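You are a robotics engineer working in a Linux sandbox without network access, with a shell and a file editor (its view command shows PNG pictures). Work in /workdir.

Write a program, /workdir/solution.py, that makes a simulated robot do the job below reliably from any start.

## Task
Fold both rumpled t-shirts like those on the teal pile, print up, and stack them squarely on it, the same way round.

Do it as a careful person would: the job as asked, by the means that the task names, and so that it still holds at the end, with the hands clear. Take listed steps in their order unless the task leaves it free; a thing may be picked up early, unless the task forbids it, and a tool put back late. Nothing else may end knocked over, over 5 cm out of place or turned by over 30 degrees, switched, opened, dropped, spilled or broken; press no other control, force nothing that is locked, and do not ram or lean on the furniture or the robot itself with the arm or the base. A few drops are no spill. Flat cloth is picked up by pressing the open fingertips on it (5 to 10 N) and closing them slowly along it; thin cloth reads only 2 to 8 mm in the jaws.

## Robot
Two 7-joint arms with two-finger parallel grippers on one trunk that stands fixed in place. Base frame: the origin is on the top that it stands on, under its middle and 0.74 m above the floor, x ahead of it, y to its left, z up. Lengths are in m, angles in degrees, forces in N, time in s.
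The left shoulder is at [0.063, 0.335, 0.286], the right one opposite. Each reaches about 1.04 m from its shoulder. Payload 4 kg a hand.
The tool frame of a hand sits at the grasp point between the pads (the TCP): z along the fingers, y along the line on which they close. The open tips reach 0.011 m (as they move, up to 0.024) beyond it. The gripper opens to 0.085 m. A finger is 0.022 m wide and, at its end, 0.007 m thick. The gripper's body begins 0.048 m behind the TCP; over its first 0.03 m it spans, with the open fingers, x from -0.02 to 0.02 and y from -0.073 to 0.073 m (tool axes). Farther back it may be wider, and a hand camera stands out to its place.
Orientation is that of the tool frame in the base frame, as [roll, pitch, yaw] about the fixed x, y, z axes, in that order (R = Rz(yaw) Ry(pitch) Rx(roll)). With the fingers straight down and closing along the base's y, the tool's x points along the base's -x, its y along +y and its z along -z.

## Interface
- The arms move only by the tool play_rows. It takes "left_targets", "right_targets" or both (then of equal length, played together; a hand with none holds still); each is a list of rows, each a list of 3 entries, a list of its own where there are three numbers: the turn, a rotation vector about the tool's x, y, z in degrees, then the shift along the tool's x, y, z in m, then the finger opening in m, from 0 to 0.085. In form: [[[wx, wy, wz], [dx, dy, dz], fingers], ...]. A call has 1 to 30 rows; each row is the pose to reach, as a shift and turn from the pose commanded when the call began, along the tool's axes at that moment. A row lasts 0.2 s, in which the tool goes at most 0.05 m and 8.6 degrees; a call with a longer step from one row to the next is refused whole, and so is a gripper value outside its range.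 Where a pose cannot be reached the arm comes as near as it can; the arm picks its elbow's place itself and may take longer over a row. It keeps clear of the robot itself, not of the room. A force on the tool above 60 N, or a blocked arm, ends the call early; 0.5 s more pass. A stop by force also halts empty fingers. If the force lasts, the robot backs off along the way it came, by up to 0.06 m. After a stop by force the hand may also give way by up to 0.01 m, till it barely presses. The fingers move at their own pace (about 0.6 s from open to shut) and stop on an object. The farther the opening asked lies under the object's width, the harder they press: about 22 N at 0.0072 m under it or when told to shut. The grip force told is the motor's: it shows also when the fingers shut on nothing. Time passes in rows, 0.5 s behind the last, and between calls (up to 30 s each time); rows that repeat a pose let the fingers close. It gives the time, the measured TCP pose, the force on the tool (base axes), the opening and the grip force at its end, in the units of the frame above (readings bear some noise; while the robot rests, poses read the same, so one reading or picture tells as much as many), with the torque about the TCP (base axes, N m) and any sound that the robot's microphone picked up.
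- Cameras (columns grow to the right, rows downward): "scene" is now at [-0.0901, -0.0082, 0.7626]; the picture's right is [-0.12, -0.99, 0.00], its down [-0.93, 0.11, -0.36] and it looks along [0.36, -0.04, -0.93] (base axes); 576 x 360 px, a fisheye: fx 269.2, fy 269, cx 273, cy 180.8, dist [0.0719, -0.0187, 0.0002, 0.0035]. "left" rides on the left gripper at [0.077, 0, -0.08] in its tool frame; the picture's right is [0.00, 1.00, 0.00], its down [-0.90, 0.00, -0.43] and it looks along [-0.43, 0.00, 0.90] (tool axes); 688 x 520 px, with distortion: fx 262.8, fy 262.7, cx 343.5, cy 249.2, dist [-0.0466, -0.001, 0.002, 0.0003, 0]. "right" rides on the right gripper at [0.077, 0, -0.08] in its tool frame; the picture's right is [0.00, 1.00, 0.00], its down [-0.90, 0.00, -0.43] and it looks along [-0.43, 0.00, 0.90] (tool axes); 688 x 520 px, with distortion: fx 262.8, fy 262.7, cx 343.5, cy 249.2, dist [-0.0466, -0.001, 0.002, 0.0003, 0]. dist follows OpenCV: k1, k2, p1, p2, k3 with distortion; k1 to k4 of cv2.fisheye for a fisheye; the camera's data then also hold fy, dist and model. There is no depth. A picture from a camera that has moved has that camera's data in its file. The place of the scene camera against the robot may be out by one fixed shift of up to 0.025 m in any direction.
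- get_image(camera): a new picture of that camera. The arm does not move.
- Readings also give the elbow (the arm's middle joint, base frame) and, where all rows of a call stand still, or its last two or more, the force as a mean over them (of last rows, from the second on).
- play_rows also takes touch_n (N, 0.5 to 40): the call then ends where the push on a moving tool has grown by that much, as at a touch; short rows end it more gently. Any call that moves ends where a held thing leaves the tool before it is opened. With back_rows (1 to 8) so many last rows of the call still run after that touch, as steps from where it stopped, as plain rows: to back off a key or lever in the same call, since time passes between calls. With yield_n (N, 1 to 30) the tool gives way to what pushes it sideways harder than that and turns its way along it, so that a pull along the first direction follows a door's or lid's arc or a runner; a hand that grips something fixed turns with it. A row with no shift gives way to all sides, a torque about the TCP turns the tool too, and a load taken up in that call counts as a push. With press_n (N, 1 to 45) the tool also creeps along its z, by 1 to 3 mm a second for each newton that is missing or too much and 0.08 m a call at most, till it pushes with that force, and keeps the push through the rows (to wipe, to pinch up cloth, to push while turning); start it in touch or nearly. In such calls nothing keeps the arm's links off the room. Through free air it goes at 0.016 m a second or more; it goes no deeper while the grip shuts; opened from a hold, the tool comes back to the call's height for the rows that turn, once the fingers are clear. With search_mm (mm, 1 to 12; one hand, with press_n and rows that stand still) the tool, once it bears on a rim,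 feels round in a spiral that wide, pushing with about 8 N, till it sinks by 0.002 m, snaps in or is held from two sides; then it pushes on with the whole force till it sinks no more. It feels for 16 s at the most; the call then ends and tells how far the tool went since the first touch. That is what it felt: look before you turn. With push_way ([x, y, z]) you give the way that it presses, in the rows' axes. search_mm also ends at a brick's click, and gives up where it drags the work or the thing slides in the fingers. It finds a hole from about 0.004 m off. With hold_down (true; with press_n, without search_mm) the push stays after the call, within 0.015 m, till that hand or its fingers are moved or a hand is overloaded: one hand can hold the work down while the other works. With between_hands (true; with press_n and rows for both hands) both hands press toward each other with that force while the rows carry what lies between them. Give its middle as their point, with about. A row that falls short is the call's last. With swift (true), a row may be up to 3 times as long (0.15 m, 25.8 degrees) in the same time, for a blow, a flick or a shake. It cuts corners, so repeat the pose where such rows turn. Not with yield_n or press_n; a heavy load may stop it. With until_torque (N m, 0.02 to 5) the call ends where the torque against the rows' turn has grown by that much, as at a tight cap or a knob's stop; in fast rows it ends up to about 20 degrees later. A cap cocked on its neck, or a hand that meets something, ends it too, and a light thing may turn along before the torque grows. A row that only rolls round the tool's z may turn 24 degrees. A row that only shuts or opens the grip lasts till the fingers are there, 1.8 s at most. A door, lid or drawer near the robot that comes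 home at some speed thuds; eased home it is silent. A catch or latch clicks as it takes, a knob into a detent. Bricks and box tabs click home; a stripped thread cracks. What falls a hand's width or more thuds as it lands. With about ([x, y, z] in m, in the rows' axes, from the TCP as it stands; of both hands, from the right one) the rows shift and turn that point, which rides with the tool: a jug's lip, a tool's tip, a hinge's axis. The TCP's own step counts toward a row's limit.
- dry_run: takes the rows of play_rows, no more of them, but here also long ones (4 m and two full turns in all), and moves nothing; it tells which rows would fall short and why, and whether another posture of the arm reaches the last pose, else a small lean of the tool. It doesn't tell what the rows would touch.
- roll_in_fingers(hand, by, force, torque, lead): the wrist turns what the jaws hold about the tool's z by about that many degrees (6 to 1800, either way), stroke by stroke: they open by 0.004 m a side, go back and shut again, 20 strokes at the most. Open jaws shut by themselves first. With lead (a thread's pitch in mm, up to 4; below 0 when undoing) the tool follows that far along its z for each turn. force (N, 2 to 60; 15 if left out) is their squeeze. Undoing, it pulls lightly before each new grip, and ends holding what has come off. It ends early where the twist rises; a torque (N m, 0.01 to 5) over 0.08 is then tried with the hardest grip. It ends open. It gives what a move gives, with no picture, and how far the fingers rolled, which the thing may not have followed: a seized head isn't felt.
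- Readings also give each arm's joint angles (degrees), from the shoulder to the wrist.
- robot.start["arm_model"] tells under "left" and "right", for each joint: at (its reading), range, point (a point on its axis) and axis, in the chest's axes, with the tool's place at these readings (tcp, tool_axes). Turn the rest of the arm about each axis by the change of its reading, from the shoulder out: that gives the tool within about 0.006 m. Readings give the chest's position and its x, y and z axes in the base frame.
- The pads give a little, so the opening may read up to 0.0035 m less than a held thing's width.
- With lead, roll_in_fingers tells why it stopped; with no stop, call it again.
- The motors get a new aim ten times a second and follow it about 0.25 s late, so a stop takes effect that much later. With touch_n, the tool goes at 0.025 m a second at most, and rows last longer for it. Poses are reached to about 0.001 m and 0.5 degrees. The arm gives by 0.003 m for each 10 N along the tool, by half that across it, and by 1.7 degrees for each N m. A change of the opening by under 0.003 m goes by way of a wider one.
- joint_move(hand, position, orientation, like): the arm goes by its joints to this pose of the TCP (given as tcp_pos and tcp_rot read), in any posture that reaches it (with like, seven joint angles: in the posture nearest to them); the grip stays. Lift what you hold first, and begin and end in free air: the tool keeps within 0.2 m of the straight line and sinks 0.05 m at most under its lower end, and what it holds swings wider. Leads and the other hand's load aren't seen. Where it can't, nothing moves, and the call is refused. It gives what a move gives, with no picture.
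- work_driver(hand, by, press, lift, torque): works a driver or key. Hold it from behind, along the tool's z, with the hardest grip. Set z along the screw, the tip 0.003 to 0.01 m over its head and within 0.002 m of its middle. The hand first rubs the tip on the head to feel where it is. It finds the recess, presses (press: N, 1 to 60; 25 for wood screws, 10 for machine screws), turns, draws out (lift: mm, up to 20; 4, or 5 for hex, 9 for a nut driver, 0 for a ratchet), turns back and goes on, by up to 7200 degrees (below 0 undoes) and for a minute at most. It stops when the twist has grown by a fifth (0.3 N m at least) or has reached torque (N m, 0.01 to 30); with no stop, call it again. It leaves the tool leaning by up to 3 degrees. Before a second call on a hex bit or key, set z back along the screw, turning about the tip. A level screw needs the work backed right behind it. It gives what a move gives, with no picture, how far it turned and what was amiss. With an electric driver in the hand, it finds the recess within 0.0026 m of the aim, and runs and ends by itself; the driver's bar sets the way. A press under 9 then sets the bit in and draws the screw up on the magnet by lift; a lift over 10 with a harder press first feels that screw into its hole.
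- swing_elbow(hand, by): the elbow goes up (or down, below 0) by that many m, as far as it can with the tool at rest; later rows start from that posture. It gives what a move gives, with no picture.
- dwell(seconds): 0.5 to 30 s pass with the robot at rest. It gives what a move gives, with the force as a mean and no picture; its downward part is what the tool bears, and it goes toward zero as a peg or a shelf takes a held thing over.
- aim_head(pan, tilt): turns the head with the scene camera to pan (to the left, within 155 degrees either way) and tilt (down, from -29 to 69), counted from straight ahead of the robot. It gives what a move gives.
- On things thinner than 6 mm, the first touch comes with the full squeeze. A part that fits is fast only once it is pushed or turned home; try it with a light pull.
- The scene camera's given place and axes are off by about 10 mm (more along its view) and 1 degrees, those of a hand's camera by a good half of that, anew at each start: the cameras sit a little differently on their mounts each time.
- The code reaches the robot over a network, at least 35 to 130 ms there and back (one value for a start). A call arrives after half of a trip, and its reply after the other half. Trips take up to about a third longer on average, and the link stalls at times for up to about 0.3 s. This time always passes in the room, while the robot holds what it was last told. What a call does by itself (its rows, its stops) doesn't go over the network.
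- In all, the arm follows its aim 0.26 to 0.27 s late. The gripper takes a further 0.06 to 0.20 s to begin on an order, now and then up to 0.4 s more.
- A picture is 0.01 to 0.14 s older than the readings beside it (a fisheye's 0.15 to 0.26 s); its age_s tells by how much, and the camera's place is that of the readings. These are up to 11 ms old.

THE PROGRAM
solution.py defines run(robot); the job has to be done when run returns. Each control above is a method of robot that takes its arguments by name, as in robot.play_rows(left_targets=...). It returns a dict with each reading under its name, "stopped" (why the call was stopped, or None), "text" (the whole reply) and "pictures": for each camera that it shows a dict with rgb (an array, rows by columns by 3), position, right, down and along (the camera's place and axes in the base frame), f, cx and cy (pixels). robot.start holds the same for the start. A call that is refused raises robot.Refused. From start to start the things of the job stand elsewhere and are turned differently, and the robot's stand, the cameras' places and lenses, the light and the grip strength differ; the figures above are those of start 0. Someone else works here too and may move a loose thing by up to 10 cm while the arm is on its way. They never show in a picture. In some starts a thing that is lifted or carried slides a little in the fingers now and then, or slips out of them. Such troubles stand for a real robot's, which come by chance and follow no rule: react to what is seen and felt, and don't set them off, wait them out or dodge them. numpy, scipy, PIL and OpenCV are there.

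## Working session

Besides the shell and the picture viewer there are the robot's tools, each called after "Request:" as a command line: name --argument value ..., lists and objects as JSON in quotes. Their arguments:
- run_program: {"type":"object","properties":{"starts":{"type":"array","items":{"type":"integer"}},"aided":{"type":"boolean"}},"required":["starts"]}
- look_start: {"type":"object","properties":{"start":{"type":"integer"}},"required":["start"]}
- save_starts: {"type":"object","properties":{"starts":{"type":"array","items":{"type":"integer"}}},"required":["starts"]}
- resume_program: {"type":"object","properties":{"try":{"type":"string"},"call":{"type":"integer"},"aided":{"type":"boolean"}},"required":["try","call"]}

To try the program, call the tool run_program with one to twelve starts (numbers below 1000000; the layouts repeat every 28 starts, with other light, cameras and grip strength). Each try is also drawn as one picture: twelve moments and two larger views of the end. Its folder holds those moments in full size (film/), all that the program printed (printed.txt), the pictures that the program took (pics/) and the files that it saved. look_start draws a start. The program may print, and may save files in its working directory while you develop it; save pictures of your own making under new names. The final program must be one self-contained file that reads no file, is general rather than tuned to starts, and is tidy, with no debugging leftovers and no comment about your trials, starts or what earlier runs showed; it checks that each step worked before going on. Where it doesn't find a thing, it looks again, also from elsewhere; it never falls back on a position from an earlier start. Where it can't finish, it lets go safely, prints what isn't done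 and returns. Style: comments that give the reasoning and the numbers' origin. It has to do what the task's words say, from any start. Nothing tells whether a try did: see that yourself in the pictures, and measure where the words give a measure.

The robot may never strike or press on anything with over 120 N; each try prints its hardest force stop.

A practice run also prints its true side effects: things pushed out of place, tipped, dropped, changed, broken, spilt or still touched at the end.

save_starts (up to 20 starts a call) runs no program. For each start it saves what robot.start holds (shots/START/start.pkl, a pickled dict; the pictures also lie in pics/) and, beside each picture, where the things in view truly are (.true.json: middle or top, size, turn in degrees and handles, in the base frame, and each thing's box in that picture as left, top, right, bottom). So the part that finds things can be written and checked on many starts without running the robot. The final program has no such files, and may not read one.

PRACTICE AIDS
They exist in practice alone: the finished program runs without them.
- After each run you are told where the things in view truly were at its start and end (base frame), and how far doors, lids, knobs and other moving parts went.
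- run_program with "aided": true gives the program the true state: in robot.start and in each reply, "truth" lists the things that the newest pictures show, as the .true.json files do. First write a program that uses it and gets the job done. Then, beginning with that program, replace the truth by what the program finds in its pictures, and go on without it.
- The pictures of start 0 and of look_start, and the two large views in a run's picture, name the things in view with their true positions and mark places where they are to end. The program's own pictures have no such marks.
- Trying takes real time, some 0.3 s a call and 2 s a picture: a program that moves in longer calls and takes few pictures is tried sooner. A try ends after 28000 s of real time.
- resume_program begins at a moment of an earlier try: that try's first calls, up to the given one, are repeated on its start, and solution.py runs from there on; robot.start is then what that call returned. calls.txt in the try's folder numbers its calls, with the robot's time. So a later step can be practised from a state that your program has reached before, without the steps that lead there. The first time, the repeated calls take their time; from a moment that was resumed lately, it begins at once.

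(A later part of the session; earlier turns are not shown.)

```bash
cd /workdir; sed -n 420,820p src/c_job.py
```

```text
                return
        raise Stuck("a shirt would not come off a finger")

    def move_cloth(self, shirt, choices, route):
        spots = self.take(shirt, choices, route)
        self.carry(route(self.arms.pose, spots))
        self.let_go()

    def stretch(self, limit):
        """Move the hands apart until the edge between them is taut."""
        poses = self.arms.pose.copy()
        across = (poses[LEFT, :Z] - poses[RIGHT, :Z]) / span_of(poses)
        wide = altered(poses, xy=poses[:, :Z] + np.outer(SIDES, across) * (limit - span_of(poses)) / 2)
        # A pinch holds about 6 N; the stop comes late enough to add 1 N to this.
        self.arms.play([wide], shift=0.005, touch_n=1.5)
        self.check_hold()
        return span_of(self.arms.pose) - 0.006

    def put_down(self):
        """After a setback, lay what the hands still hold on the work place."""
        arms = self.arms
        held = [hand for hand in self.holding if arms.width(hand) >= EMPTY / 4]
        if held:
            poses = arms.pose.copy()
            # Across the line between the hands: toward the robot, or away from the pile.
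            way = unit(bearing(poses[LEFT, :Z] - poses[RIGHT, :Z]) + 90)
            way *= 0.1 * np.sign(way @ [-1, 0.5])
            over = self.work_centre() + poses[:, :Z] - poses[:, :Z].mean(0)
            high = altered(poses, z=HANG_HEIGHT)
            routes = [[high, altered(high, xy=over - way), altered(high, xy=over - way, z=0.3),
                       altered(poses, xy=over + way, z=0.04)]] if poses[held, Z].max() > 0.15 else []
            lowered = altered(poses, held, z=np.minimum(poses[held, Z], self.room.pile_top + 0.03))
            for route in routes + [[lowered]]:
                with contextlib.suppress(Setback):
                    arms.follow(route)
                    break
        if self.holding:
            with contextlib.suppress(Setback):
                self.let_go()

    # ---- opening a shirt

    def lift_route(self, poses, start):
        """Stations that take a pinched shirt up and hang it over the start point."""
        centre, span = poses[:, :Z].mean(0), max(span_of(poses) - 0.02, LEAST_SPAN)
        stations = [altered(poses, z=0.08)]
        if centre[1] < self.room.pile.centre[1] + 0.1:
            # From beyond the pile, pass between it and the head pole.
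            lane = (self.room.pile.centre[0] - self.room.pile.length / 2) / 2 + 0.06
            across = np.outer(SIDES, [0, span / 2])
            stations += [altered(poses, xy=[lane, min(centre[1] + 0.1, -0.3)] + across, z=0.3),
                         altered(poses, xy=[lane, -0.25] + across, z=HANG_HEIGHT + 0.02),
                         abreast(poses, np.array([lane + 0.03, start[1]]), HANG_HEIGHT + 0.02, span)]
        else:
            stations.append(abreast(poses, (centre + start) / 2, 0.33, span))
        return stations + [abreast(poses, start, HANG_HEIGHT, span)]

    def hang(self, shirt, choices, start, widest):
        """Hang the shirt taut from both hands over the start point; returns their span."""
        self.take(shirt, choices, lambda poses, _: self.lift_route(poses, start))
        self.carry(self.lift_route(self.arms.pose, start))
        self.arms.raise_elbows()
        return self.stretch(widest)

    def collar_choices(self, shirt):
        """Pairs of corners at the collar end, in the hands that turn the print to the robot."""
        centre = middle(shirt.mask)
        parts = blobs(shirt.view.purple & shirt.mask, 0.0002) or blobs(shirt.print, 0.0001)
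        # Face down, only the outline tells where the collar is.
        headings = [bearing(centre - middle(parts[0]))] if parts else range(0, 360, 45)
        frame, _ = min((fit_shirt(shirt.mask, heading, [HALF_BODY] * 2) for heading in headings), key=doubt)
        chest = middle(parts[0]) if parts else frame.to_table([-0.11, 0])
        way = bearing(chest - centre)
        # Shoulders and sleeves are within 0.21 of the chest. The wider apart and the
        # nearer to the collar end two corners are, the more surely the rest falls open.
        corners = [corner for corner in hull_corners(shirt.mask) if np.linalg.norm(corner - chest) < 0.21]
        pairs = [pair for pair in itertools.combinations(corners, 2) if math.dist(*pair) > LEAST_EDGE]
        pairs = sorted(pairs, key=lambda pair: -math.dist(*pair) - 0.6 * np.mean(pair, 0) @ unit(way))[:3]
        if area(shirt.mask) > 0.085:    # three quarters open: the outline shows the shoulders
            pairs.insert(0, frame.to_table([[neck_line(HALF_BODY), side * HALF_BODY] for side in SIDES]))
        to_left = unit(way + (90 if parts else -90))
        for pair in pairs:
            yield from corner_choices(*sorted((inside_corner(shirt.mask, corner) for corner in pair),
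                                              key=lambda point: -point @ to_left))
        # Where the arms would have to cross, hanging it by a side makes a quarter turn first.
        for side in SIDES:
            pair = end_corners(shirt.mask, way + 90 * side)
            yield from corner_choices(*sorted(pair, key=lambda point: -point[1]))

    def draw_nearer(self, shirt):
        """Drag a shirt that two hands cannot reach 0.1 toward a place where they can."""
        points, pile = MAP[shirt.mask], self.room.pile
        beyond_pile = points[:, 1].mean() < pile.centre[1]
        way = bearing((pile.centre - 0.22 if beyond_pile else self.work_centre() + ASIDE) - points.mean(0))
        point = inside_corner(shirt.mask, points[(points @ unit(way)).argmax()])

        def route(poses, spots):
            return [altered(poses, spots, xy=point + drag * unit(way), z=0.02) for drag in (0, 0.1)]

        choices = [[{hand: Spot(point, way + turn)} for hand in (LEFT, RIGHT) for turn in (0, 90)]]
        self.move_cloth(shirt, choices, route)

    def open_up(self, shirt):
        """Hang the shirt from two corners of its collar end and lay it down hem first.

        It is laid toward the robot, so that the print goes down and the hem lies open
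        at the far side.
        """
        work = self.work_centre()
        span = self.hang(shirt, self.collar_choices(shirt), work + [0.16, 0.01], widest=0.36)
        # The last 0.07 of the way drag the hem, which rolls out corners tucked under it.
        self.carry([abreast(self.arms.pose, work + [ahead, 0.01], height, span)
                    for ahead, height in ((0.17, 0.38), (0.09, 0.27), (-0.16, 0.045), (-0.19, 0.015))])
        self.let_go()

    def spread(self, shirt, corners):
        """Hang the shirt from the corners of its hem and lay it down collar first."""
        work = self.work_centre()
        span = self.hang(shirt, corner_choices(*corners), work - [0.13, 0], widest=0.32)
        self.carry([abreast(self.arms.pose, work + [ahead, 0], height, span) for ahead, height in LAYING])
        self.let_go()

    def draw_side(self, shirt, frame, side, hung):
        """Take the shirt by one side and draw it that way, which opens the other side.

        Dragging rolls out a sleeve that is tucked under. What is doubled over on top only
        falls open when the shirt is hung. It goes left of the work place, or back onto it.
        """
        edges = side_edges(shirt.mask, frame, side)
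        if hung:        # from nearer to the shoulder, or the collar end would sag into a pleat
            edges[0] = frame.to_table([-0.115, side * 0.175])
        points = np.array([inside_corner(shirt.mask, edge) for edge in edges])
        goal = Frame(self.work_centre() + ASIDE * (side == 1), 0)
        held = frame.to_local(points)
        hang = side * held[:, 1] + HALF_SPAN
        # The free sleeve lands short and is dragged out; the right arm reaches to y = 0.37.
        short = np.clip(0.37 + side * goal.centre[1] - HALF_SPAN, 0, 0.06)

        def route(poses, spots):
            def station(back, height):
                return altered(poses, spots, xy=goal.to_table(held - np.outer(back, [0, side])), z=height,
                               yaw=poses[list(spots), YAW] - frame.heading)

            if not hung:
                return [altered(poses, spots, z=0.015), station(0, 0.011)]
            return [altered(poses, spots, z=0.06), station(0.55 * hang, 0.8 * hang),
                    station(hang + short, hang + 0.04), station(hang + short - 0.01, hang),
                    station(hang + short / 2 - 0.09, hang - 0.09), station(0.05, 0.035), station(0, 0.011)]

        turns, gap = ((0, -45, 45), PINCH_GAP) if hung else ((90, 45, -45, 0), EDGE_GAP)
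        choices = [either_hand([Spot(point, frame.heading + side * turn, gap) for point in points])
                   for turn in turns]
        self.move_cloth(shirt, choices, route)

    # ---- folding

    def side_moves(self, shirt, frame, side, sides_in):
        """Where sleeve and hem corner stand out beyond the crease, and where they are to go."""
        creases = self.room.pile.width / 2 + CREASES
        outward, moves = frame.heading + 90 * side, []
        # The bend of the fold takes up cloth: 0.012 of the body, 0.02 with the sleeve.
        for edge, crease, bend in zip(side_edges(shirt.mask, frame, side), creases, (0.02, 0.012)):
            spot = Spot(edge + (0.002 - EDGE_GAP / 2) * unit(outward), outward, EDGE_GAP)
            along, across = frame.to_local(spot.point)
            # What ends at the fingertips is the cloth that was under the inner finger.
            held = side * across - EDGE_GAP / 2
            if held > crease or side not in sides_in:
                crease = min(crease, held - 0.02)       # a narrower flap would spring back
                moves.append((spot, frame.to_table([along, side * (2 * crease + bend - held)])))
        return moves

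    def fold_side(self, shirt, moves):
        """Turn the pinched edge in over the crease."""
        spots, targets = zip(*moves)
        self.move_cloth(shirt, [either_hand(spots)],
                        lambda poses, hands: fold_route(poses, hands, np.array(targets), 0.014, ARCH))

    def fold_half(self, shirt, frame, half_width):
        """Turn the collar end over onto the hem, which brings the print on top."""
        # The hands are turned with the slope of the shoulders, the more so where the left
        # arm has to lean away from its base.
        choices = [[{hand: edge_spot(shirt.mask, frame.to_table([-0.14, side * (half_width - inset)]),
                                     frame.heading + 180 - side * turn, gap=WIDE_GAP, roll=THICK_ROLL)
                     for hand, side, turn in zip((LEFT, RIGHT), SIDES, turns)}]
                   for inset in (0.022, 0.035) for turns in ((15, 15), (0, 0), (-15, 15), (30, 30))]

        def route(poses, spots):
            local = frame.to_local(np.array([spot.point for spot in spots.values()]))
            # Each hand goes to its mirror image, less what the held ridge takes up.
            targets = frame.to_table(local * [-1, 1] - [0.02, 0])
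            # The gripper's linkage stands out 0.066 toward the wall.
            targets[:, X] -= max(targets[:, X].max() + 0.066 - self.room.far_edge, 0)
            turns = [wrap(frame.heading + 180 - spot.outward) for spot in spots.values()]
            return fold_route(poses, spots, targets, 0.018, RAMP, turns)

        self.move_cloth(shirt, choices, route)

    def move_packet(self, shirt, packet, goal, top):
        """Hang the folded shirt from its crease and lay it down at a height, collar first.

        Held there it cannot come undone, and hanging smooths the collar end.
        """
        choices = [[{hand: edge_spot(shirt.mask, packet.to_table([0, side * (packet.width / 2 - inset)]),
                                     packet.heading + 180, within=0.003, roll=THICK_ROLL)
                     for hand, side in enumerate(SIDES)}] for inset in (0.022, 0.035, 0.015)]

        def route(poses, spots):
            held = packet.to_local(np.array([spot.point for spot in spots.values()]))
            hang = packet.length / 2 - held[:, 0].mean() - PINCH_PULL
            clear = top + hang + 0.04

            def station(frame, back, height):
                return altered(poses, xy=frame.to_table(held + [back, 0]), z=height, roll=0,
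                               yaw=poses[:, YAW] + wrap(frame.heading - packet.heading))

            stations = [station(packet, 0.03, 0.08), station(packet, 0.6 * hang, 0.85 * hang),
                        station(packet, 0.7 * hang, clear), station(goal, hang + PINCH_PULL, clear)]
            # The hands sink more slowly than they move back at first, so that the collar
            # end trails and does not buckle.
            return stations + [station(goal, hang * (1 - part) + PINCH_PULL,
                                       top + 0.012 + (hang - 0.015) * (1 - part**1.5))
                               for part in np.linspace(0, 1, 9)]

        self.move_cloth(shirt, choices, route)

    def unfold(self, shirt, packet):
        """Undo the last fold by the hem, which shows beyond the collar once it has hung."""
        choices = [[{hand: edge_spot(shirt.mask, packet.to_table([0, side * across]), packet.heading,
                                     within=-0.012, gap=EDGE_GAP)
                     for hand, side in enumerate(SIDES)}] for across in (0.06, 0.07)]

        def route(poses, _):
            # The hands stop 0.015 earlier than for a flat shirt: turned so, they need more room.
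            held = self.work_centre() - [0.015, 0] + poses[:, :Z] - poses[:, :Z].mean(0)
            laying = [altered(poses, xy=held + [ahead, 0], z=height)
                      for ahead, height in [(0.05, 0.3), (-0.13, HANG_HEIGHT), *LAYING]]
            return [altered(poses, z=0.05), *laying]

        self.move_cloth(shirt, choices, route)

    # ---- one shirt from rumpled to stacked

    def as_packet(self, shirt):
        """The shirt's frame if it lies folded with the print up, else None."""
        pile = self.room.pile
        packet, depths = fit_frame(shirt.mask, Frame(middle(shirt.mask), 0, pile.length, pile.width),
                                   rectangle, sized=True)
        # Loose limits: whatever passes can still be smoothed or unfolded by its corners.
        in_size = abs(packet.length - pile.length) < 0.04 and abs(packet.width - pile.width) < 0.05
        square = np.abs(depths).mean() < 0.008
        return packet if in_size and square and area(shirt.print) > BEAR_AREA / 2 else None

    def is_tidy(self, shirt, packet):
        """Whether the whole print shows, with nothing sticking out 0.025 to its sides."""
        beside = packet.to_local(MAP[shirt.mask])[:, 1] - packet.to_local(middle(shirt.print))[1]
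        overhang = np.percentile(np.abs(beside), 99.5) - self.room.pile.width / 2
        return area(shirt.print) > BEAR_AREA and overhang < 0.025

    def finish(self, shirt, packet, progress):
        """Stack a folded shirt if it is tidy; else smooth it, and next fold it anew."""
        room = self.room
        if self.is_tidy(shirt, packet) or self.mendings == 3:
            self.track_pile()
            self.move_packet(shirt, packet, room.pile, room.pile_top)
            return Progress("stacked")
        self.mendings += 1
        if self.mendings % 2:
            self.move_packet(shirt, packet, Frame(self.work_centre() + [0.04, 0], 0), 0)
        else:
            self.unfold(shirt, packet)
        return progress

    def draw_open(self, shirt, frame, doubled, drawings):
        """Draw a flat shirt sideways if it is not ready for folding; tells whether it was.

        Each draw can open one side only, so there are up to six, for ever fewer reasons.
        """
        tucked = drawings < 3 and min(sleeve_share(shirt.mask, frame, side) for side in SIDES) < TUCKED
        # A hem corner that is tucked under by 0.025 would flip out of the fold.
        hems = {side: side * frame.to_local(side_edges(shirt.mask, frame, side))[1, 1] for side in SIDES}
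        closed = doubled + [side for side in SIDES if drawings < 4 and hems[side] < HALF_BODY - 0.025]
        # Farther from the work place, the folds would be out of reach or meet the pile.
        astray = frame.centre - self.work_centre()
        misplaced = np.linalg.norm(astray) > 0.04 or abs(frame.heading) > 10
        if drawings >= 6 or not (closed or tucked or misplaced):
            return False
        side = -closed[0] if closed else -1 if astray[1] > 0.03 else 1
        self.draw_side(shirt, frame, side, hung=bool(closed))
        return True

    def fold_on(self, shirt, progress):
        """The next step for a shirt that lies face down; None if it does not lie right."""
        crease = self.room.pile.width / 2 + CREASES.mean()
        options = [(HALF_BODY, crease if side in progress.sides_in else HALF_DOUBLED) for side in SIDES]
        headings = [0] if progress.sides_in else [0, 180]
        frame, depths, halves = min(((*fit_shirt(shirt.mask, heading, halves), halves)
                                     for heading in headings for halves in itertools.product(*options)),
                                    key=doubt)
        hem, left, right, neck = depths
        # No print may show, the collar has to point to the robot, and both ends have to fit.
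        misfit = max(np.abs(hem).mean(), np.abs(neck).mean())
        if area(shirt.print) > BEAR_AREA / 20 or abs(frame.heading) > 90 or misfit > 0.015:
            return None
        # An open side that falls 0.015 short is doubled over; a folded one may be 0.025 in.
        doubled = [side for side, out in zip(SIDES, halves + depths[1:3].mean(1))
                   if out < (crease - 0.025 if side in progress.sides_in else HALF_BODY - 0.015)]
        if not progress.sides_in and self.draw_open(shirt, frame, doubled, progress.drawings):
            return Progress("drawn", progress.drawings + 1)
        if doubled:
            return None
        for side in (-1, 1):
            moves = self.side_moves(shirt, frame, side, progress.sides_in)
            if moves:
                try:
                    self.fold_side(shirt, moves)
                except CutShort:
                    if self.holding:        # the flap may be over already; the next picture tells
                        progress.sides_in |= {side}
                    raise
                return Progress("flat", sides_in=progress.sides_in | {side})
        # Fold along the strip's own middle line; the two ends measured are 0.22 apart.
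        off_middle = (left - right) / 2
        at_hem, at_shoulders = off_middle[:4].mean(), off_middle[-4:].mean()
        strip = Frame(frame.to_table([0, (at_hem + at_shoulders) / 2]),
                      frame.heading + np.degrees((at_hem - at_shoulders) / 0.22))
        self.fold_half(shirt, strip, crease + (left + right)[-4:].mean() / 2)
        return replace(progress, stage="folded")

    def next_step(self, shirt, progress):
        """Do what the shirt's look calls for; returns the progress that should result."""
        if progress.stage in ("flat", "drawn", "folded"):
            packet = self.as_packet(shirt)
            if packet:
                return self.finish(shirt, packet, progress)
            after = self.fold_on(shirt, progress)
            if after:
                return after
        if progress.stage in ("open", "drawn"):
            corners = end_corners(shirt.mask, 0)
            ahead, across = corners[0] - corners[1]
            if across > max(LEAST_EDGE, abs(ahead)):        # over half of a hem, lying across
                self.spread(shirt, corners)
                return Progress("flat", progress.drawings)
        try:
            self.open_up(shirt)
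        except OutOfReach:
            self.draw_nearer(shirt)
            return Progress()
        return Progress("open")

    def do_shirt(self):
        """Look and act in turn until one more shirt lies on the pile."""
        # Looks from here take in the rest of the table that the arms reach.
        elsewhere = np.array([(0.18, -0.55), (0.18, 0.15), (0.45, -0.6), (0.2, -0.2)])
        progress = Progress()
        for _ in range(MOST_STEPS):
            try:
                shirt = self.look_at_shirt([self.work_centre(), *elsewhere])
                progress, self.setbacks = self.next_step(shirt, progress), 0
                caught = progress.stage != "rumpled" and self.caught_hands()
                if caught:
                    print("Setback: the shirt stayed on a finger.")
                    progress = Progress()
                    self.pull_off(caught)
            except Setback as setback:
                print(f"Setback: {setback}.")
                self.setbacks += 1
                if self.setbacks % 3 == 0 or (self.holding and progress.stage == "open"):
                    progress = Progress()
                self.put_down()
            if progress.stage == "stacked":
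                self.room.pile_top += PACKET_THICKNESS
                self.stacked, self.mendings = self.stacked + 1, 0
                return
        raise Stuck("a shirt would not lie right")

    def check_top(self):
        """See whether the shirt just laid matches the pile, to 0.025 and 10 degrees."""
        pile, top = self.room.pile, self.look_at_pile()
        offset, turn = np.linalg.norm(top.centre - pile.centre), abs(wrap(top.heading - pile.heading))
        if offset > 0.025 or turn > 10:
            self.faults.append(f"shirt {self.stacked} is {offset:.3f} m and {turn:.0f} degrees off the pile")
        if max(abs(top.length - pile.length), abs(top.width - pile.width)) > 0.035:
            self.faults.append(f"shirt {self.stacked} is not folded to the pile's size")
        self.top = top


def run(robot):
    """Do the job; whatever is left undone is printed."""
    job = Job(robot)
    try:
        job.survey()
        for _ in range(2):
            job.do_shirt()
            job.check_top()
    except (Stuck, Setback, robot.Refused) as reason:
        job.faults.append(f"the work ended with {job.stacked} of 2 shirts on the pile, because {reason}")
        with contextlib.suppress(robot.Refused):
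            job.put_down()
    for fault in dict.fromkeys(job.faults):
        print(f"Not done: {fault}.")
```

View /workdir/runs/035_start133/film.png

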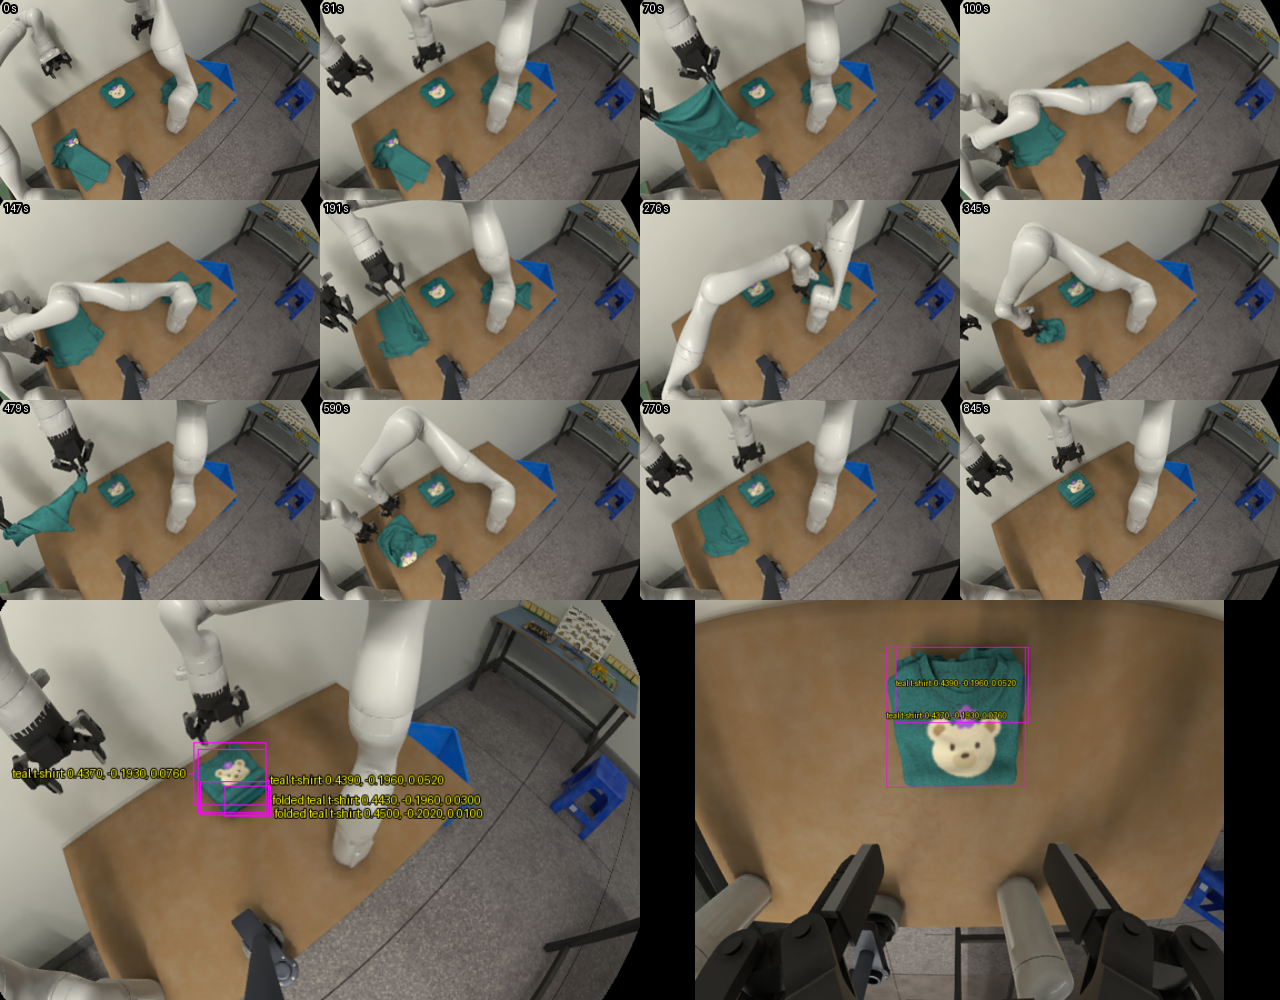

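```bash
cd /workdir; sed -n 138,427p runs/035_start133/calls.txt | awk '{printf "%s:%s:%s  ", $1,$2,substr($4,1,5)} END {print ""}' | fold -w 200; ls runs/035_start133/pics | grep png | tr '\n' ' '; cat dev/sheet.py; cat dev/exp.py
```

```text
138:263.3:get_i  139:267.2:play_  140:270.2:joint  141:270.4:get_i  142:275.9:play_  143:276.0:get_i  144:277.5:play_  145:279.9:play_  146:287.4:play_  147:290.1:play_  148:292.5:swing  149:294.5:pla
y_  150:298.8:play_  151:301.4:play_  152:304.0:play_  153:304.2:get_i  154:304.4:get_i  155:306.7:play_  156:308.7:joint  157:315.5:joint  158:315.6:get_i  159:320.1:play_  160:320.2:get_i  161:321.6
:play_  162:324.3:play_  163:327.2:play_  164:328.9:play_  165:331.5:play_  166:336.0:play_  167:337.6:play_  168:337.8:get_i  169:341.1:play_  170:342.3:play_  171:344.8:play_  172:346.3:play_  173:3
48.1:play_  174:352.2:play_  175:352.3:get_i  176:356.1:play_  177:356.3:get_i  178:357.6:play_  179:360.1:play_  180:361.7:play_  181:363.6:play_  182:367.2:play_  183:367.4:get_i  184:370.5:play_  1
85:370.7:get_i  186:372.0:play_  187:374.5:play_  188:375.9:play_  189:378.6:play_  190:382.0:play_  191:382.1:get_i  192:385.9:play_  193:386.1:get_i  194:387.4:play_  195:389.9:play_  196:391.5:play
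_  197:393.5:play_  198:396.5:play_  199:396.7:get_i  200:400.4:play_  201:400.5:get_i  202:401.9:play_  203:404.4:play_  204:408.2:play_  205:412.2:play_  206:416.4:play_  207:418.3:play_  208:420.8:
play_  209:420.9:get_i  210:421.1:get_i  211:424.0:play_  212:426.9:joint  213:427.1:get_i  214:430.4:play_  215:430.5:get_i  216:433.9:play_  217:434.1:get_i  218:440.1:play_  219:441.4:play_  220:44
3.8:play_  221:450.4:play_  222:453.1:play_  223:457.2:play_  224:459.1:play_  225:461.6:play_  226:461.7:get_i  227:461.9:get_i  228:464.8:play_  229:467.9:joint  230:468.0:get_i  231:471.8:play_  23
2:472.0:get_i  233:473.3:play_  234:475.8:play_  235:478.9:play_  236:479.9:play_  237:484.2:play_  238:486.1:play_  239:489.9:play_  240:490.1:get_i  241:490.3:get_i  242:493.2:play_  243:493.4:get_i
  244:497.1:play_  245:497.2:get_i  246:498.6:play_  247:501.3:play_  248:502.7:play_  249:504.6:play_  250:508.4:play_  251:508.5:get_i  252:511.7:play_  253:511.9:get_i  254:513.2:play_  255:515.7:p
lay_  256:519.1:play_  257:522.0:play_  258:526.1:play_  259:528.0:play_  260:531.2:play_  261:531.4:get_i  262:531.5:get_i  263:533.8:play_  264:535.6:joint  265:535.8:get_i  266:538.8:play_  267:538
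.9:get_i  268:540.3:play_  269:542.8:play_  270:546.0:play_  271:547.2:play_  272:551.5:play_  273:553.4:play_  274:556.6:play_  275:556.7:get_i  276:556.9:get_i  277:559.2:play_  278:559.4:get_i  279
:563.4:play_  280:563.6:get_i  281:565.1:play_  282:567.6:play_  283:570.8:play_  284:572.2:play_  285:576.4:play_  286:578.2:play_  287:581.5:play_  288:581.6:get_i  289:581.9:get_i  290:584.8:play_ 
 291:586.4:joint  292:586.5:get_i  293:590.3:play_  294:590.5:get_i  295:591.8:play_  296:594.3:play_  297:598.4:play_  298:599.8:play_  299:604.1:play_  300:606.0:play_  301:609.1:play_  302:609.2:ge
t_i  303:609.4:get_i  304:611.7:play_  305:613.8:joint  306:614.0:get_i  307:617.9:play_  308:618.1:get_i  309:619.5:play_  310:622.4:play_  311:626.1:play_  312:629.5:play_  313:633.7:play_  314:635.
5:play_  315:638.2:play_  316:638.4:get_i  317:638.6:get_i  318:640.8:play_  319:641.0:get_i  320:644.2:play_  321:644.3:get_i  322:645.7:play_  323:648.2:play_  324:651.6:play_  325:653.1:play_  326:
657.4:play_  327:659.3:play_  328:662.6:play_  329:662.7:get_i  330:663.0:get_i  331:665.8:play_  332:667.7:joint  333:667.8:get_i  334:671.7:play_  335:671.9:get_i  336:673.2:play_  337:675.7:play_  
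338:677.0:play_  339:679.0:play_  340:685.5:play_  341:685.6:get_i  342:685.8:get_i  343:688.1:play_  344:690.1:joint  345:690.2:get_i  346:693.8:play_  347:694.0:get_i  348:695.4:play_  349:697.8:pla
y_  350:700.1:play_  351:702.8:play_  352:706.2:play_  353:706.4:get_i  354:706.5:get_i  355:709.4:play_  356:709.6:get_i  357:714.1:play_  358:714.3:get_i  359:716.4:play_  360:718.9:play_  361:721.1
:play_  362:723.7:play_  363:727.5:play_  364:727.7:get_i  365:727.9:get_i  366:730.2:play_  367:730.4:get_i  368:734.6:play_  369:734.7:get_i  370:736.2:play_  371:738.7:play_  372:740.4:play_  373:7
43.0:play_  374:746.4:play_  375:746.6:get_i  376:746.8:get_i  377:749.7:play_  378:749.8:get_i  379:754.0:play_  380:754.1:get_i  381:755.5:play_  382:758.0:play_  383:760.8:play_  384:762.9:play_  3
85:766.9:play_  386:767.1:get_i  387:767.3:get_i  388:770.1:play_  389:772.2:joint  390:772.4:get_i  391:776.7:play_  392:776.8:get_i  393:778.2:play_  394:780.7:play_  395:783.4:play_  396:785.3:play
_  397:788.8:play_  398:789.0:get_i  399:789.2:get_i  400:792.1:play_  401:794.6:joint  402:794.8:get_i  403:798.6:play_  404:798.8:get_i  405:799.9:play_  406:802.9:play_  407:806.3:play_  408:808.0:
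play_  409:812.5:play_  410:812.6:get_i  411:812.8:get_i  412:815.8:play_  413:817.8:joint  414:819.8:joint  415:820.0:get_i  416:820.2:get_i  417:825.1:play_  418:825.3:get_i  419:826.6:play_  420:82
9.7:play_  421:835.4:play_  422:837.3:play_  423:841.2:play_  424:841.4:get_i  425:841.6:get_i  426:844.4:play_  427:844.6:get_i  
000_left.png 000_right.png 000_scene.png 005_left.png 006_right.png 008_left.png 011_left.png 013_left.png 016_right.png 018_right.png 021_left.png 023_left.png 026_left.png 036_left.png 037_right.png 040_left.png 042_left.png 054_left.png 055_right.png 058_left.png 061_right.png 069_left.png 070_right.png 074_left.png 076_left.png 084_left.png 085_right.png 087_left.png 090_right.png 097_left.png 098_right.png 101_left.png 103_left.png 110_left.png 111_right.png 113_left.png 116_left.png 123_left.png 124_right.png 126_left.png 128_left.png 135_left.png 136_right.png 139_left.png 141_left.png 148_left.png 149_right.png 152_left.png 153_right.png 156_left.png 163_left.png 164_right.png 166_right.png 167_left.png 170_right.png 173_left.png 184_left.png 185_right.png 190_left.png 192_left.png 201_left.png 209_left.png 211_left.png 218_left.png 220_left.png 226_left.png 229_left.png 235_left.png 237_left.png 246_left.png 247_right.png 250_left.png 253_left.png 255_left.png 265_left.png 266_right.png 269_left.png 271_left.png 280_left.png 281_right.png 283_left.png 285_left.png 292_left.png 294_left.png 303_left.png 304_right.png 307_left.png 309_left.png 317_left.png 318_right.png 321_left.png 323_left.png 331_left.png 332_right.png 335_left.png 338_left.png 346_left.png 347_right.png 350_left.png 352_left.png 361_left.png 362_right.png 364_left.png 366_left.png 375_left.png 376_right.png 379_left.png 381_right.png 387_left.png 388_right.png 391_left.png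 394_right.png 400_left.png 401_right.png 403_left.png 405_right.png 411_left.png 412_right.png 414_left.png 417_right.png 423_left.png 424_right.png 426_left.png 428_right.png 434_left.png 435_right.png 439_left.png 441_left.png 447_left.png 448_right.png 451_left.png 453_left.png 460_left.png 461_right.png 465_left.png 466_right.png 468_left.png 474_left.png 475_right.png 477_right.png import sys,glob,cv2,numpy as np,os
# usage: sheet.py out cols item...  item = run dir (all its v pictures from the 'first'-th on, one row) or a glob
out,cols=sys.argv[1],int(sys.argv[2])
W,H=int(os.environ.get('W',280)),int(os.environ.get('H',300)); skip=int(os.environ.get('SKIP',1))
def tile(f):
    c=np.zeros((H,W,3),'u1')
    if f is None: return c
    im=cv2.imread(f); b=os.path.basename(f)
    if b.startswith('v') and not os.environ.get('FULL'):
        hsv=cv2.cvtColor(im,cv2.COLOR_BGR2HSV); m=((hsv[...,0]>70)&(hsv[...,0]<100)&(hsv[...,1]>90)).astype('u1')
        n,l,st,ce=cv2.connectedComponentsWithStats(m); want=(360,130) if 'pile' in b else (210,200)
        ok=[k for k in range(1,n) if st[k,4]>2500] or [0]
        k=min(ok,key=lambda k:np.hypot(*(ce[k]-want))); x,y,w,h,_=st[k]; r=80 if 'pile' in b or ('folded' in b and max(w,h)<140) else 125
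        cx,cy=x+w//2,y+h//2; rh=int(r*H/W); im=np.pad(im,((200,200),(200,200),(0,0)))[cy+200-rh:cy+200+rh,cx+200-r:cx+200+r]
    s=min(W/im.shape[1],H/im.shape[0]); im=cv2.resize(im,None,fx=s,fy=s,interpolation=cv2.INTER_CUBIC)[:H,:W]
    c[:im.shape[0],:im.shape[1]]=im
    cv2.putText(c,f.split('/')[-2].split('start')[1]+' '+b[:-4],(3,14),0,0.5,(255,255,255),1); return c
fs=[]
for p in sys.argv[3:]:
    if os.path.isdir(p):
        g=sorted(glob.glob(p+'/v*.png'))[skip:]
        g=[f for i,f in enumerate(g) if not('pile' in f and i and 'folded' in g[i-1] and i+1<len(g) and not os.environ.get('ALL'))]
        fs+=g+[None]*(-len(g)%cols)
    else: fs+=sorted(glob.glob(p))
fs+=[None]*(-len(fs)%cols); ims=[tile(f) for f in fs]
cv2.imwrite(out,np.vstack([np.hstack(ims[i:i+cols]) for i in range(0,len(ims),cols)]))
DEV={'steps':60}
def setup(robot): pass
_play=Arms.play
def _p(s,*a,**k):
    try: return _play(s,*a,**k)
    except Setback as e:
        _log('AT SETBACK',s.reply['text']); _S['n']+=1
        for c in ('scene','left','right'): cv2.imwrite(f"s{_S['n']:02d}_{c}.jpg",s.robot.get_image(camera=c)['pictures'][c]['rgb'][:,:,::-1])
        raise
Arms.play=_p
def setup(robot):
    v=np.array(robot.start['left_tcp_pos']+robot.start['right_tcp_pos'])
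    for i,hand,stage in ((3,0,'rumpled'),(8,1,'drawn2')):
        if np.abs(v-TAB[i][0]).max()<0.0008:
            DEV['shirts']=1; K={'on':False,'done':False,'hand':hand,'stage':stage}
            lg=Job.let_go
            def let_go(s):
                if s.stage==K['stage'] and not K['done']: K['on']=K['done']=True; _log('PRINT stand-in on')
                return lg(s)
            Job.let_go=let_go
            pr=robot.play_rows
            def play_rows(s,**k):
                n=HANDS[K['hand']]+'_targets'
                if K['on'] and n in k: k[n]=[[r[0],r[1],0.0] for r in k[n]]
                if k.get('hold_down'): K['on']=False
                return _Spy.__getattr__(s,'play_rows')(**k)
            _Spy.play_rows=play_rows
            ch=Job.caught_hands
            def caught_hands(s):
                r=ch(s)
                if K['on']:
                    _log('PRINT caught',r)
                    if not r: raise _Done()
                return r
            Job.caught_hands=caught_hands
```

```bash
cd /workdir; cat src/b_see.py; cat dev/mk.sh; cat dev/foot.py | head -80
```

```text
# ---------------------------------------------------------------------------- seeing

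# Pictures are laid onto a map of the table with cells of 2 mm, about one pixel of a
# hand camera from where it overlooks a whole shirt.
CELL = 0.002
MAP_ORIGIN = np.array([-0.12, -0.9])
MAP = MAP_ORIGIN + CELL * np.moveaxis(np.indices((420, 710)), 0, -1)
CLOTH_HEIGHT = 0.005            # of the outline of a shirt that lies on the table
SHIRT_AREA = 0.015              # less than even a heap covers; a flat shirt covers 0.13
BEAR_AREA = 0.006               # a little under the 0.007 that the print covers


def sample(field, points):
    """A map's values at points of the table."""
    cells = np.moveaxis((np.asarray(points) - MAP_ORIGIN) / CELL, -1, 0)
    values = ndi.map_coordinates(field, cells.reshape(2, -1), order=1, mode="nearest")
    return values.reshape(cells.shape[1:])


def depth_map(mask):
    """How far each cell lies inside the mask; negative outside it."""
    def distance(cells):
        return cv2.distanceTransform(cells.astype("u1"), cv2.DIST_L2, 5)
    return CELL * np.where(mask, distance(mask) - 0.5, 0.5 - distance(~mask))


def blobs(mask, least_area):
    """The mask's connected parts, largest first."""
    labels, _ = ndi.label(mask)
    areas = np.bincount(labels.ravel())[1:] * CELL**2
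    return [labels == index + 1 for index in np.argsort(-areas) if areas[index] >= least_area]


def area(mask):
    return mask.sum() * CELL**2


def middle(mask):
    return MAP[mask].mean(0)


def camera_pose(picture, mount):
    """The camera's place and axes, with its mount's shift and turn (rad) put right."""
    axes = np.column_stack([picture["right"], picture["down"], picture["along"]])
    return picture["position"] + axes @ mount[:3], axes @ Rotation.from_rotvec(mount[3:]).as_matrix()


class View:
    """A hand camera's picture laid onto the map at one height and sorted by colour."""

    def __init__(self, picture, mount, height, far_edge=np.inf):
        self.picture, self.height = picture, height
        position, axes = camera_pose(picture, mount)
        x, y, z = np.moveaxis((np.dstack([MAP, np.full(MAP.shape[:2], height)]) - position) @ axes, -1, 0)
        x, y = x / np.maximum(z, 1e-3), y / np.maximum(z, 1e-3)
        r2 = np.minimum(x * x + y * y, 5)
        k1, k2, p1, p2, k3 = picture["dist"]
        radial = 1 + r2 * (k1 + r2 * (k2 + r2 * k3))
        u = picture["cx"] + picture["f"] * (x * radial + 2 * p1 * x * y + p2 * (r2 + 2 * x * x))
        v = picture["cy"] + picture["fy"] * (y * radial + 2 * p2 * x * y + p1 * (r2 + 2 * y * y))
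        self.seen = (r2 < 4.5) & (u > 2) & (u < picture["rgb"].shape[1] - 3) & (v > 2)
        # The fingers hide the picture's lower half, but for the strip between them.
        self.seen &= (y < 0.11) | ((np.abs(x) < 0.3) & (y < 0.65))
        self.rgb = cv2.remap(cv2.GaussianBlur(picture["rgb"], (0, 0), 0.6),
                             u.astype("f4"), v.astype("f4"), cv2.INTER_LINEAR)

        # Colours are taken against the table's brown, which cancels light and colour cast.
        # The limits lie between the ratios that table, cloth and print show in pictures.
        red, green, blue = np.moveaxis(self.rgb.astype("f4") + 1, -1, 0)
        brown = self.seen & (red > 1.12 * green) & (green > 1.1 * blue) & (green > 35)
        if brown.sum() < 200:
            raise Setback("the table is not in the picture")
        red, green, blue = (channel / np.median(channel[brown]) for channel in (red, green, blue))
        warm, cold = red / green, blue / green
        self.table = self.seen & (abs(warm - 1) < 0.1) & (abs(cold - 1) < 0.2) & (green < 1.4)
        # Only what is on the table counts, not the wall, the bin or the next table.
        top = ndi.binary_opening(self.table, iterations=2)
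        across = MAP[top][:, 1]
        near = self.seen & (MAP[..., 0] < far_edge)
        near &= (MAP[..., 1] < across.max() + 0.03) & (MAP[..., 1] > across.min() - 0.03)
        self.teal = ndi.binary_opening(near & (warm < 0.62) & (cold > 1.1) & (cold < 2.1))
        near &= depth_map(self.teal) > -0.05
        # A blurred border of teal and brown has the hue of cream, but is no brighter than both.
        around = cv2.blur(green * self.teal, (61, 61)) / (cv2.blur(self.teal.astype("f4"), (61, 61)) + 1e-6)
        bright = green > np.maximum(1.3, 1.25 * around)
        self.cream = ndi.binary_opening(near & bright & (warm > 0.62) & (warm < 0.9) & (cold < 1.36))
        self.purple = ndi.binary_opening(near & (warm > 0.85) & (cold > 1.9) & (green > 0.4))
        cloth = ndi.binary_closing(self.teal | self.cream | self.purple, iterations=2)
        self.cloth = ndi.binary_fill_holes(cloth)

    def flower_near(self, point, within):
        """The middle of the print's purple flower nearest to the point, or None."""
        flowers = [middle(blob) for blob in blobs(self.purple, 0.0002)]
        flowers = [flower for flower in flowers if np.linalg.norm(flower - point) < within]
        return min(flowers, key=lambda flower: np.linalg.norm(flower - point), default=None)


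@dataclass
class Frame:
    """A place on the table with a heading, and the size of the rectangle round it."""
    centre: np.ndarray
    heading: float
    length: float = 0.0
    width: float = 0.0

    def axes(self):
        return np.array([unit(self.heading), unit(self.heading + 90)])

    def to_table(self, local):
        return self.centre + np.asarray(local) @ self.axes()

    def to_local(self, points):
        return (points - self.centre) @ self.axes().T

    def outside(self, points):
        """How far points lie outside the rectangle."""
        return (np.abs(self.to_local(points)) - [self.length / 2, self.width / 2]).max(-1)


def segment(start, end, count=12):
    return np.linspace(start, end, count)


def fit_frame(mask, guess, outline, sized=False):
    """Move the frame until its outline lies on the mask's; also how deep each point lies."""
    depth = depth_map(mask)

    def frame(values):
        size = values[3:] if sized else (guess.length, guess.width)
        return Frame(values[:2], np.degrees(values[2]), *size)

    def depths(values):
        return sample(depth, frame(values).to_table(outline(frame(values))))

    values = [*guess.centre, np.radians(guess.heading)] + [guess.length, guess.width] * sized
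    # First roughly, then so that flaps and tucks of over 4 mm hardly count.
    for scale in (0.02, 0.004):
        values = least_squares(depths, values, loss="cauchy", f_scale=scale, diff_step=1e-3,
                               x_scale=0.01, max_nfev=60).x
    return frame(values), depths(values)


def rectangle(frame):
    """Points on a folded shirt's four sides, short of its rounded corners."""
    half = np.array([frame.length, frame.width]) / 2
    sides = [segment((side, -0.75), (side, 0.75)) for side in SIDES]
    return half * np.concatenate(sides + [side[:, ::-1] for side in sides])


def folded_shirts(view):
    """Frames, headed to the collar, of all rectangles with the print; the neatest first."""
    found = []
    for face in blobs(ndi.binary_fill_holes(view.cream), BEAR_AREA / 2):
        flower = view.flower_near(middle(face), 0.07)
        if flower is not None:      # the flower sits on the bear's head, toward the collar
            guess = Frame((flower + middle(face)) / 2, bearing(flower - middle(face)), 0.19, 0.19)
            frame, depths = fit_frame(view.cloth, guess, rectangle, sized=True)
            if 0.14 < min(frame.length, frame.width) and max(frame.length, frame.width) < 0.25:
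                found.append((np.abs(depths).mean(), frame))
    return [frame for _, frame in sorted(found, key=lambda pair: pair[0])]


# The shirt as it lies flat, measured in pictures of it: along it from the middle toward
# the hem, and across it from the middle line.
HALF_LENGTH, HALF_BODY, HALF_SPAN = 0.195, 0.14, 0.22
SLEEVE_AREA = 0.0056            # of its part beside the body, about 0.07 by 0.08
NECK = np.array([[-0.182, 0.0], [-0.185, 0.027], [-0.195, 0.047], [-0.15, 0.12]])


def neck_line(across):
    return np.interp(np.abs(across), NECK[:, 1], NECK[:, 0])


def shirt_outline(half_widths):
    """Hem, left side, right side and neck of a shirt whose sides are that far out."""
    left, right = half_widths
    hem = segment((HALF_LENGTH, 0.03 - right), (HALF_LENGTH, left - 0.03))
    # An unfolded side ends at the sleeve; a folded one runs on to the shoulder.
    sides = [segment((0.16, side * half), (0.0 if half > 0.12 else -0.14, side * half))
             for side, half in zip(SIDES, half_widths)]
    across = np.linspace(0.025 - right, left - 0.025, 12)
    return np.concatenate([hem, *sides, np.column_stack([neck_line(across), across])])


def fit_shirt(mask, heading, half_widths):
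    """The shirt's frame, and how deep its four edges lie in the mask, point by point."""
    guess = Frame(middle(mask), heading)
    guess.centre = guess.to_table([0, (half_widths[1] - half_widths[0]) / 2])
    frame, depths = fit_frame(mask, guess, lambda _: shirt_outline(half_widths))
    return frame, depths.reshape(4, -1)


def doubt(fit):
    """Ranks a shirt's fits; a collar toward the robot, where every laying puts it, is favoured."""
    frame, depths = fit[:2]
    return np.abs(depths).mean() * (1 - 0.2 * unit(frame.heading)[0])


def hull_corners(mask):
    hull = cv2.convexHull((1000 * MAP[mask]).astype("f4"))
    return cv2.approxPolyDP(hull, 12, True)[:, 0] / 1000


def inside_corner(mask, corner):
    """The point nearest to a corner that has cloth under a finger's width all round."""
    inner = MAP[depth_map(mask) >= 0.016]
    return inner[np.linalg.norm(inner - corner, axis=1).argmin()]


def end_corners(mask, way):
    """The corners of the end that points that way: the left one and the right one."""
    # Less than 45 degrees, so that a sleeve counts for less than the hem's corner.
    points = MAP[mask]
    return [inside_corner(mask, points[(points @ unit(way + 38 * side)).argmax()]) for side in SIDES]


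def edge_along(mask, start, direction):
    """Where the mask ends on a line from a point in it, as a mean over a finger's width."""
    steps = np.arange(0, 0.3, 0.001)
    starts = start + np.outer([-0.007, 0, 0.007], unit(direction + 90))
    outside = sample(mask.astype("f4"), starts + steps[:, None, None] * unit(direction)) < 0.5
    return start + steps[outside.argmax(0)].mean() * unit(direction)
cat src/a_arms.py src/b_see.py src/c_job.py > src/main.py
cat src/main.py dev/foot.py dev/tab.py dev/exp.py > solution.py


# ===================== development only =====================
import time, pickle, traceback
_T0=time.time()
def _log(*a):
    with open('log.txt','a') as f: print(*a,file=f)

class _Spy:
    def __init__(s,r): s.r=r; s.start=r.start; s.Refused=r.Refused; s.n=0; s.t=0
    def __getattr__(s,name):
        f=getattr(s.r,name)
        def g(**k):
            s.n+=1; r=f(**k); s.t=r.get('t',s.t)
            if name=='get_image': return r
            if name=='dry_run': _log(f' #{s.n} dry',r['text'][:200].replace('\n',' | ')); return r
            o=f" #{s.n} t={r['t']} real={time.time()-_T0:.0f} "+' '.join(f'{a}={v}' for a,v in k.items() if 'targets' not in a)
            for h in HANDS:
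                if h+'_targets' in k or name!='play_rows':
                    o+=f" |{h[0]}{len(k.get(h+'_targets',[]))} {np.round(r[h+'_tcp_pos'],3).tolist()} F{r[h+'_wrist_force']} w={r[h+'_gripper_width']*1000:.1f} g={r[h+'_finger_force']:.0f} j{np.round(r[h+'_joint angles']).astype(int).tolist()}".replace(', ',' ')
            for l in r['text'].split('\n'):
                if not any(l.startswith(k) for k in ('t:','left_','right_','chest','head','left joints','right joints')): o+='\n     !! '+l[:220]
            _log(o); return r
        return g
_S={'n':0,'img':None,'name':None}
def _pt(p): return (int(round((MAP[0,-1,1]-p[1])/CELL)),int(round((MAP[-1,0,0]-p[0])/CELL)))
def _save(view,name):
    _S['n']+=1; _S['img']=np.ascontiguousarray(view.rgb[::-1,::-1,::-1]); _S['name']=f"v{_S['n']:02d}_{name}.png"; cv2.imwrite(_S['name'],_S['img'])
def _scene(job,name):
    _S['n']+=1; cv2.imwrite(f"s{_S['n']:02d}_{name}.jpg",job.robot.get_image(camera='scene')['pictures']['scene']['rgb'][:,:,::-1])
class _Done(Exception): pass
_Job=Job
class Job(_Job):
    steps=0; stage=''
    def view(s,*a,**k): s.lastview=_Job.view(s,*a,**k); return s.lastview
    def survey(s):
        if DEV.get('state'):
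            st=DEV['state']; s.mounts=np.array(st[0]); s.room.far_edge,s.room.pile_top=st[1:3]; s.room.pile=Frame(np.array(st[3][:2]),*st[3][2:]); s.top=Frame(np.array(st[4][:2]),*st[4][2:]); s.stacked=st[5]; return
        _Job.survey(s); _log('SURVEY',s.room,np.round(s.mounts,4).tolist())
    def state(s):
        f=lambda p:[round(float(v),4) for v in (*p.centre,p.heading,p.length,p.width)]
        return [np.round(s.mounts,5).tolist(),round(float(s.room.far_edge),4),round(float(s.room.pile_top),4),f(s.room.pile),f(s.top),s.stacked]
    def look_at_pile(s,*a,**k):
        keep=_S['img'],_S['name']
        try: r=_Job.look_at_pile(s,*a,**k); _log('PILE',np.round([*r.centre,r.heading,r.length,r.width],3).tolist()); return r
        finally: _save(s.lastview,'pile'); _S['img'],_S['name']=keep
    def next_step(s,shirt,progress):
        stage=progress.stage+str(progress.drawings or '')+'s'*len(progress.sides_in); _log('PROGRESS',progress)
        s.stage=stage; _save(shirt.view,stage.replace(' ','')); _log(f"STEP {stage} {_S['name']} call={s.robot.n} t={s.robot.t} area={area(shirt.mask):.3f} print={area(shirt.print):.4f} STATE={s.state()}")
        s.steps+=1
        if s.steps>DEV.get('steps',99) or DEV.get('stop')==(s.stacked,stage): raise _Done()
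        return _Job.next_step(s,shirt,progress)
    def pinch(s,down,hands):
        for h in hands:
            d=unit(down[h,YAW]+90)*down[h,GAP]/2; e=unit(down[h,YAW])*0.011
            for k in (1,-1): cv2.line(_S['img'],_pt(down[h,:2]+k*d+e),_pt(down[h,:2]+k*d-e),(0,0,255) if h else (0,255,255),1)
        cv2.imwrite(_S['name'],_S['img']); _Job.pinch(s,down,hands)
        _log('PINCH',s.stage,np.round(down[hands][:,[0,1,3,4,5]],3).tolist(),'w',[round(1000*s.arms.width(h),1) for h in hands])
    def stretch(s,*a):
        r=_Job.stretch(s,*a); _log('SPAN',round(r,3))
        return r
    def let_go(s,*a,**k):
        if DEV.get('scene') and s.stage in ('folded',): _scene(s,'letgo')
        return _Job.let_go(s,*a,**k)
    def do_shirt(s,*a,**k):
        st=DEV.pop('stage',None)
        if s.stacked>=DEV.get('shirts',2): raise _Done()
        return _Job.do_shirt(s)
_fit=fit_frame
def fit_frame(mask,guess,outline,sized=False):
    f,d=_fit(mask,guess,outline,sized); _log('FIT',np.round([*f.centre,f.heading,f.length,f.width],3).tolist(),'mean',np.round(1000*d.reshape(4,-1).mean(1)).astype(int).tolist(),'abs',np.round(1000*abs(d).reshape(4,-1).mean(1)).astype(int).tolist()); return f,d
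_ss=sleeve_share
def sleeve_share(m,f,side):
    r=_ss(m,f,side); _log('SLEEVE',side,round(r,2)); return r
_run=run
def run(robot):
    global print
    import builtins
    real=builtins.print
    def print(*a,**k):
```

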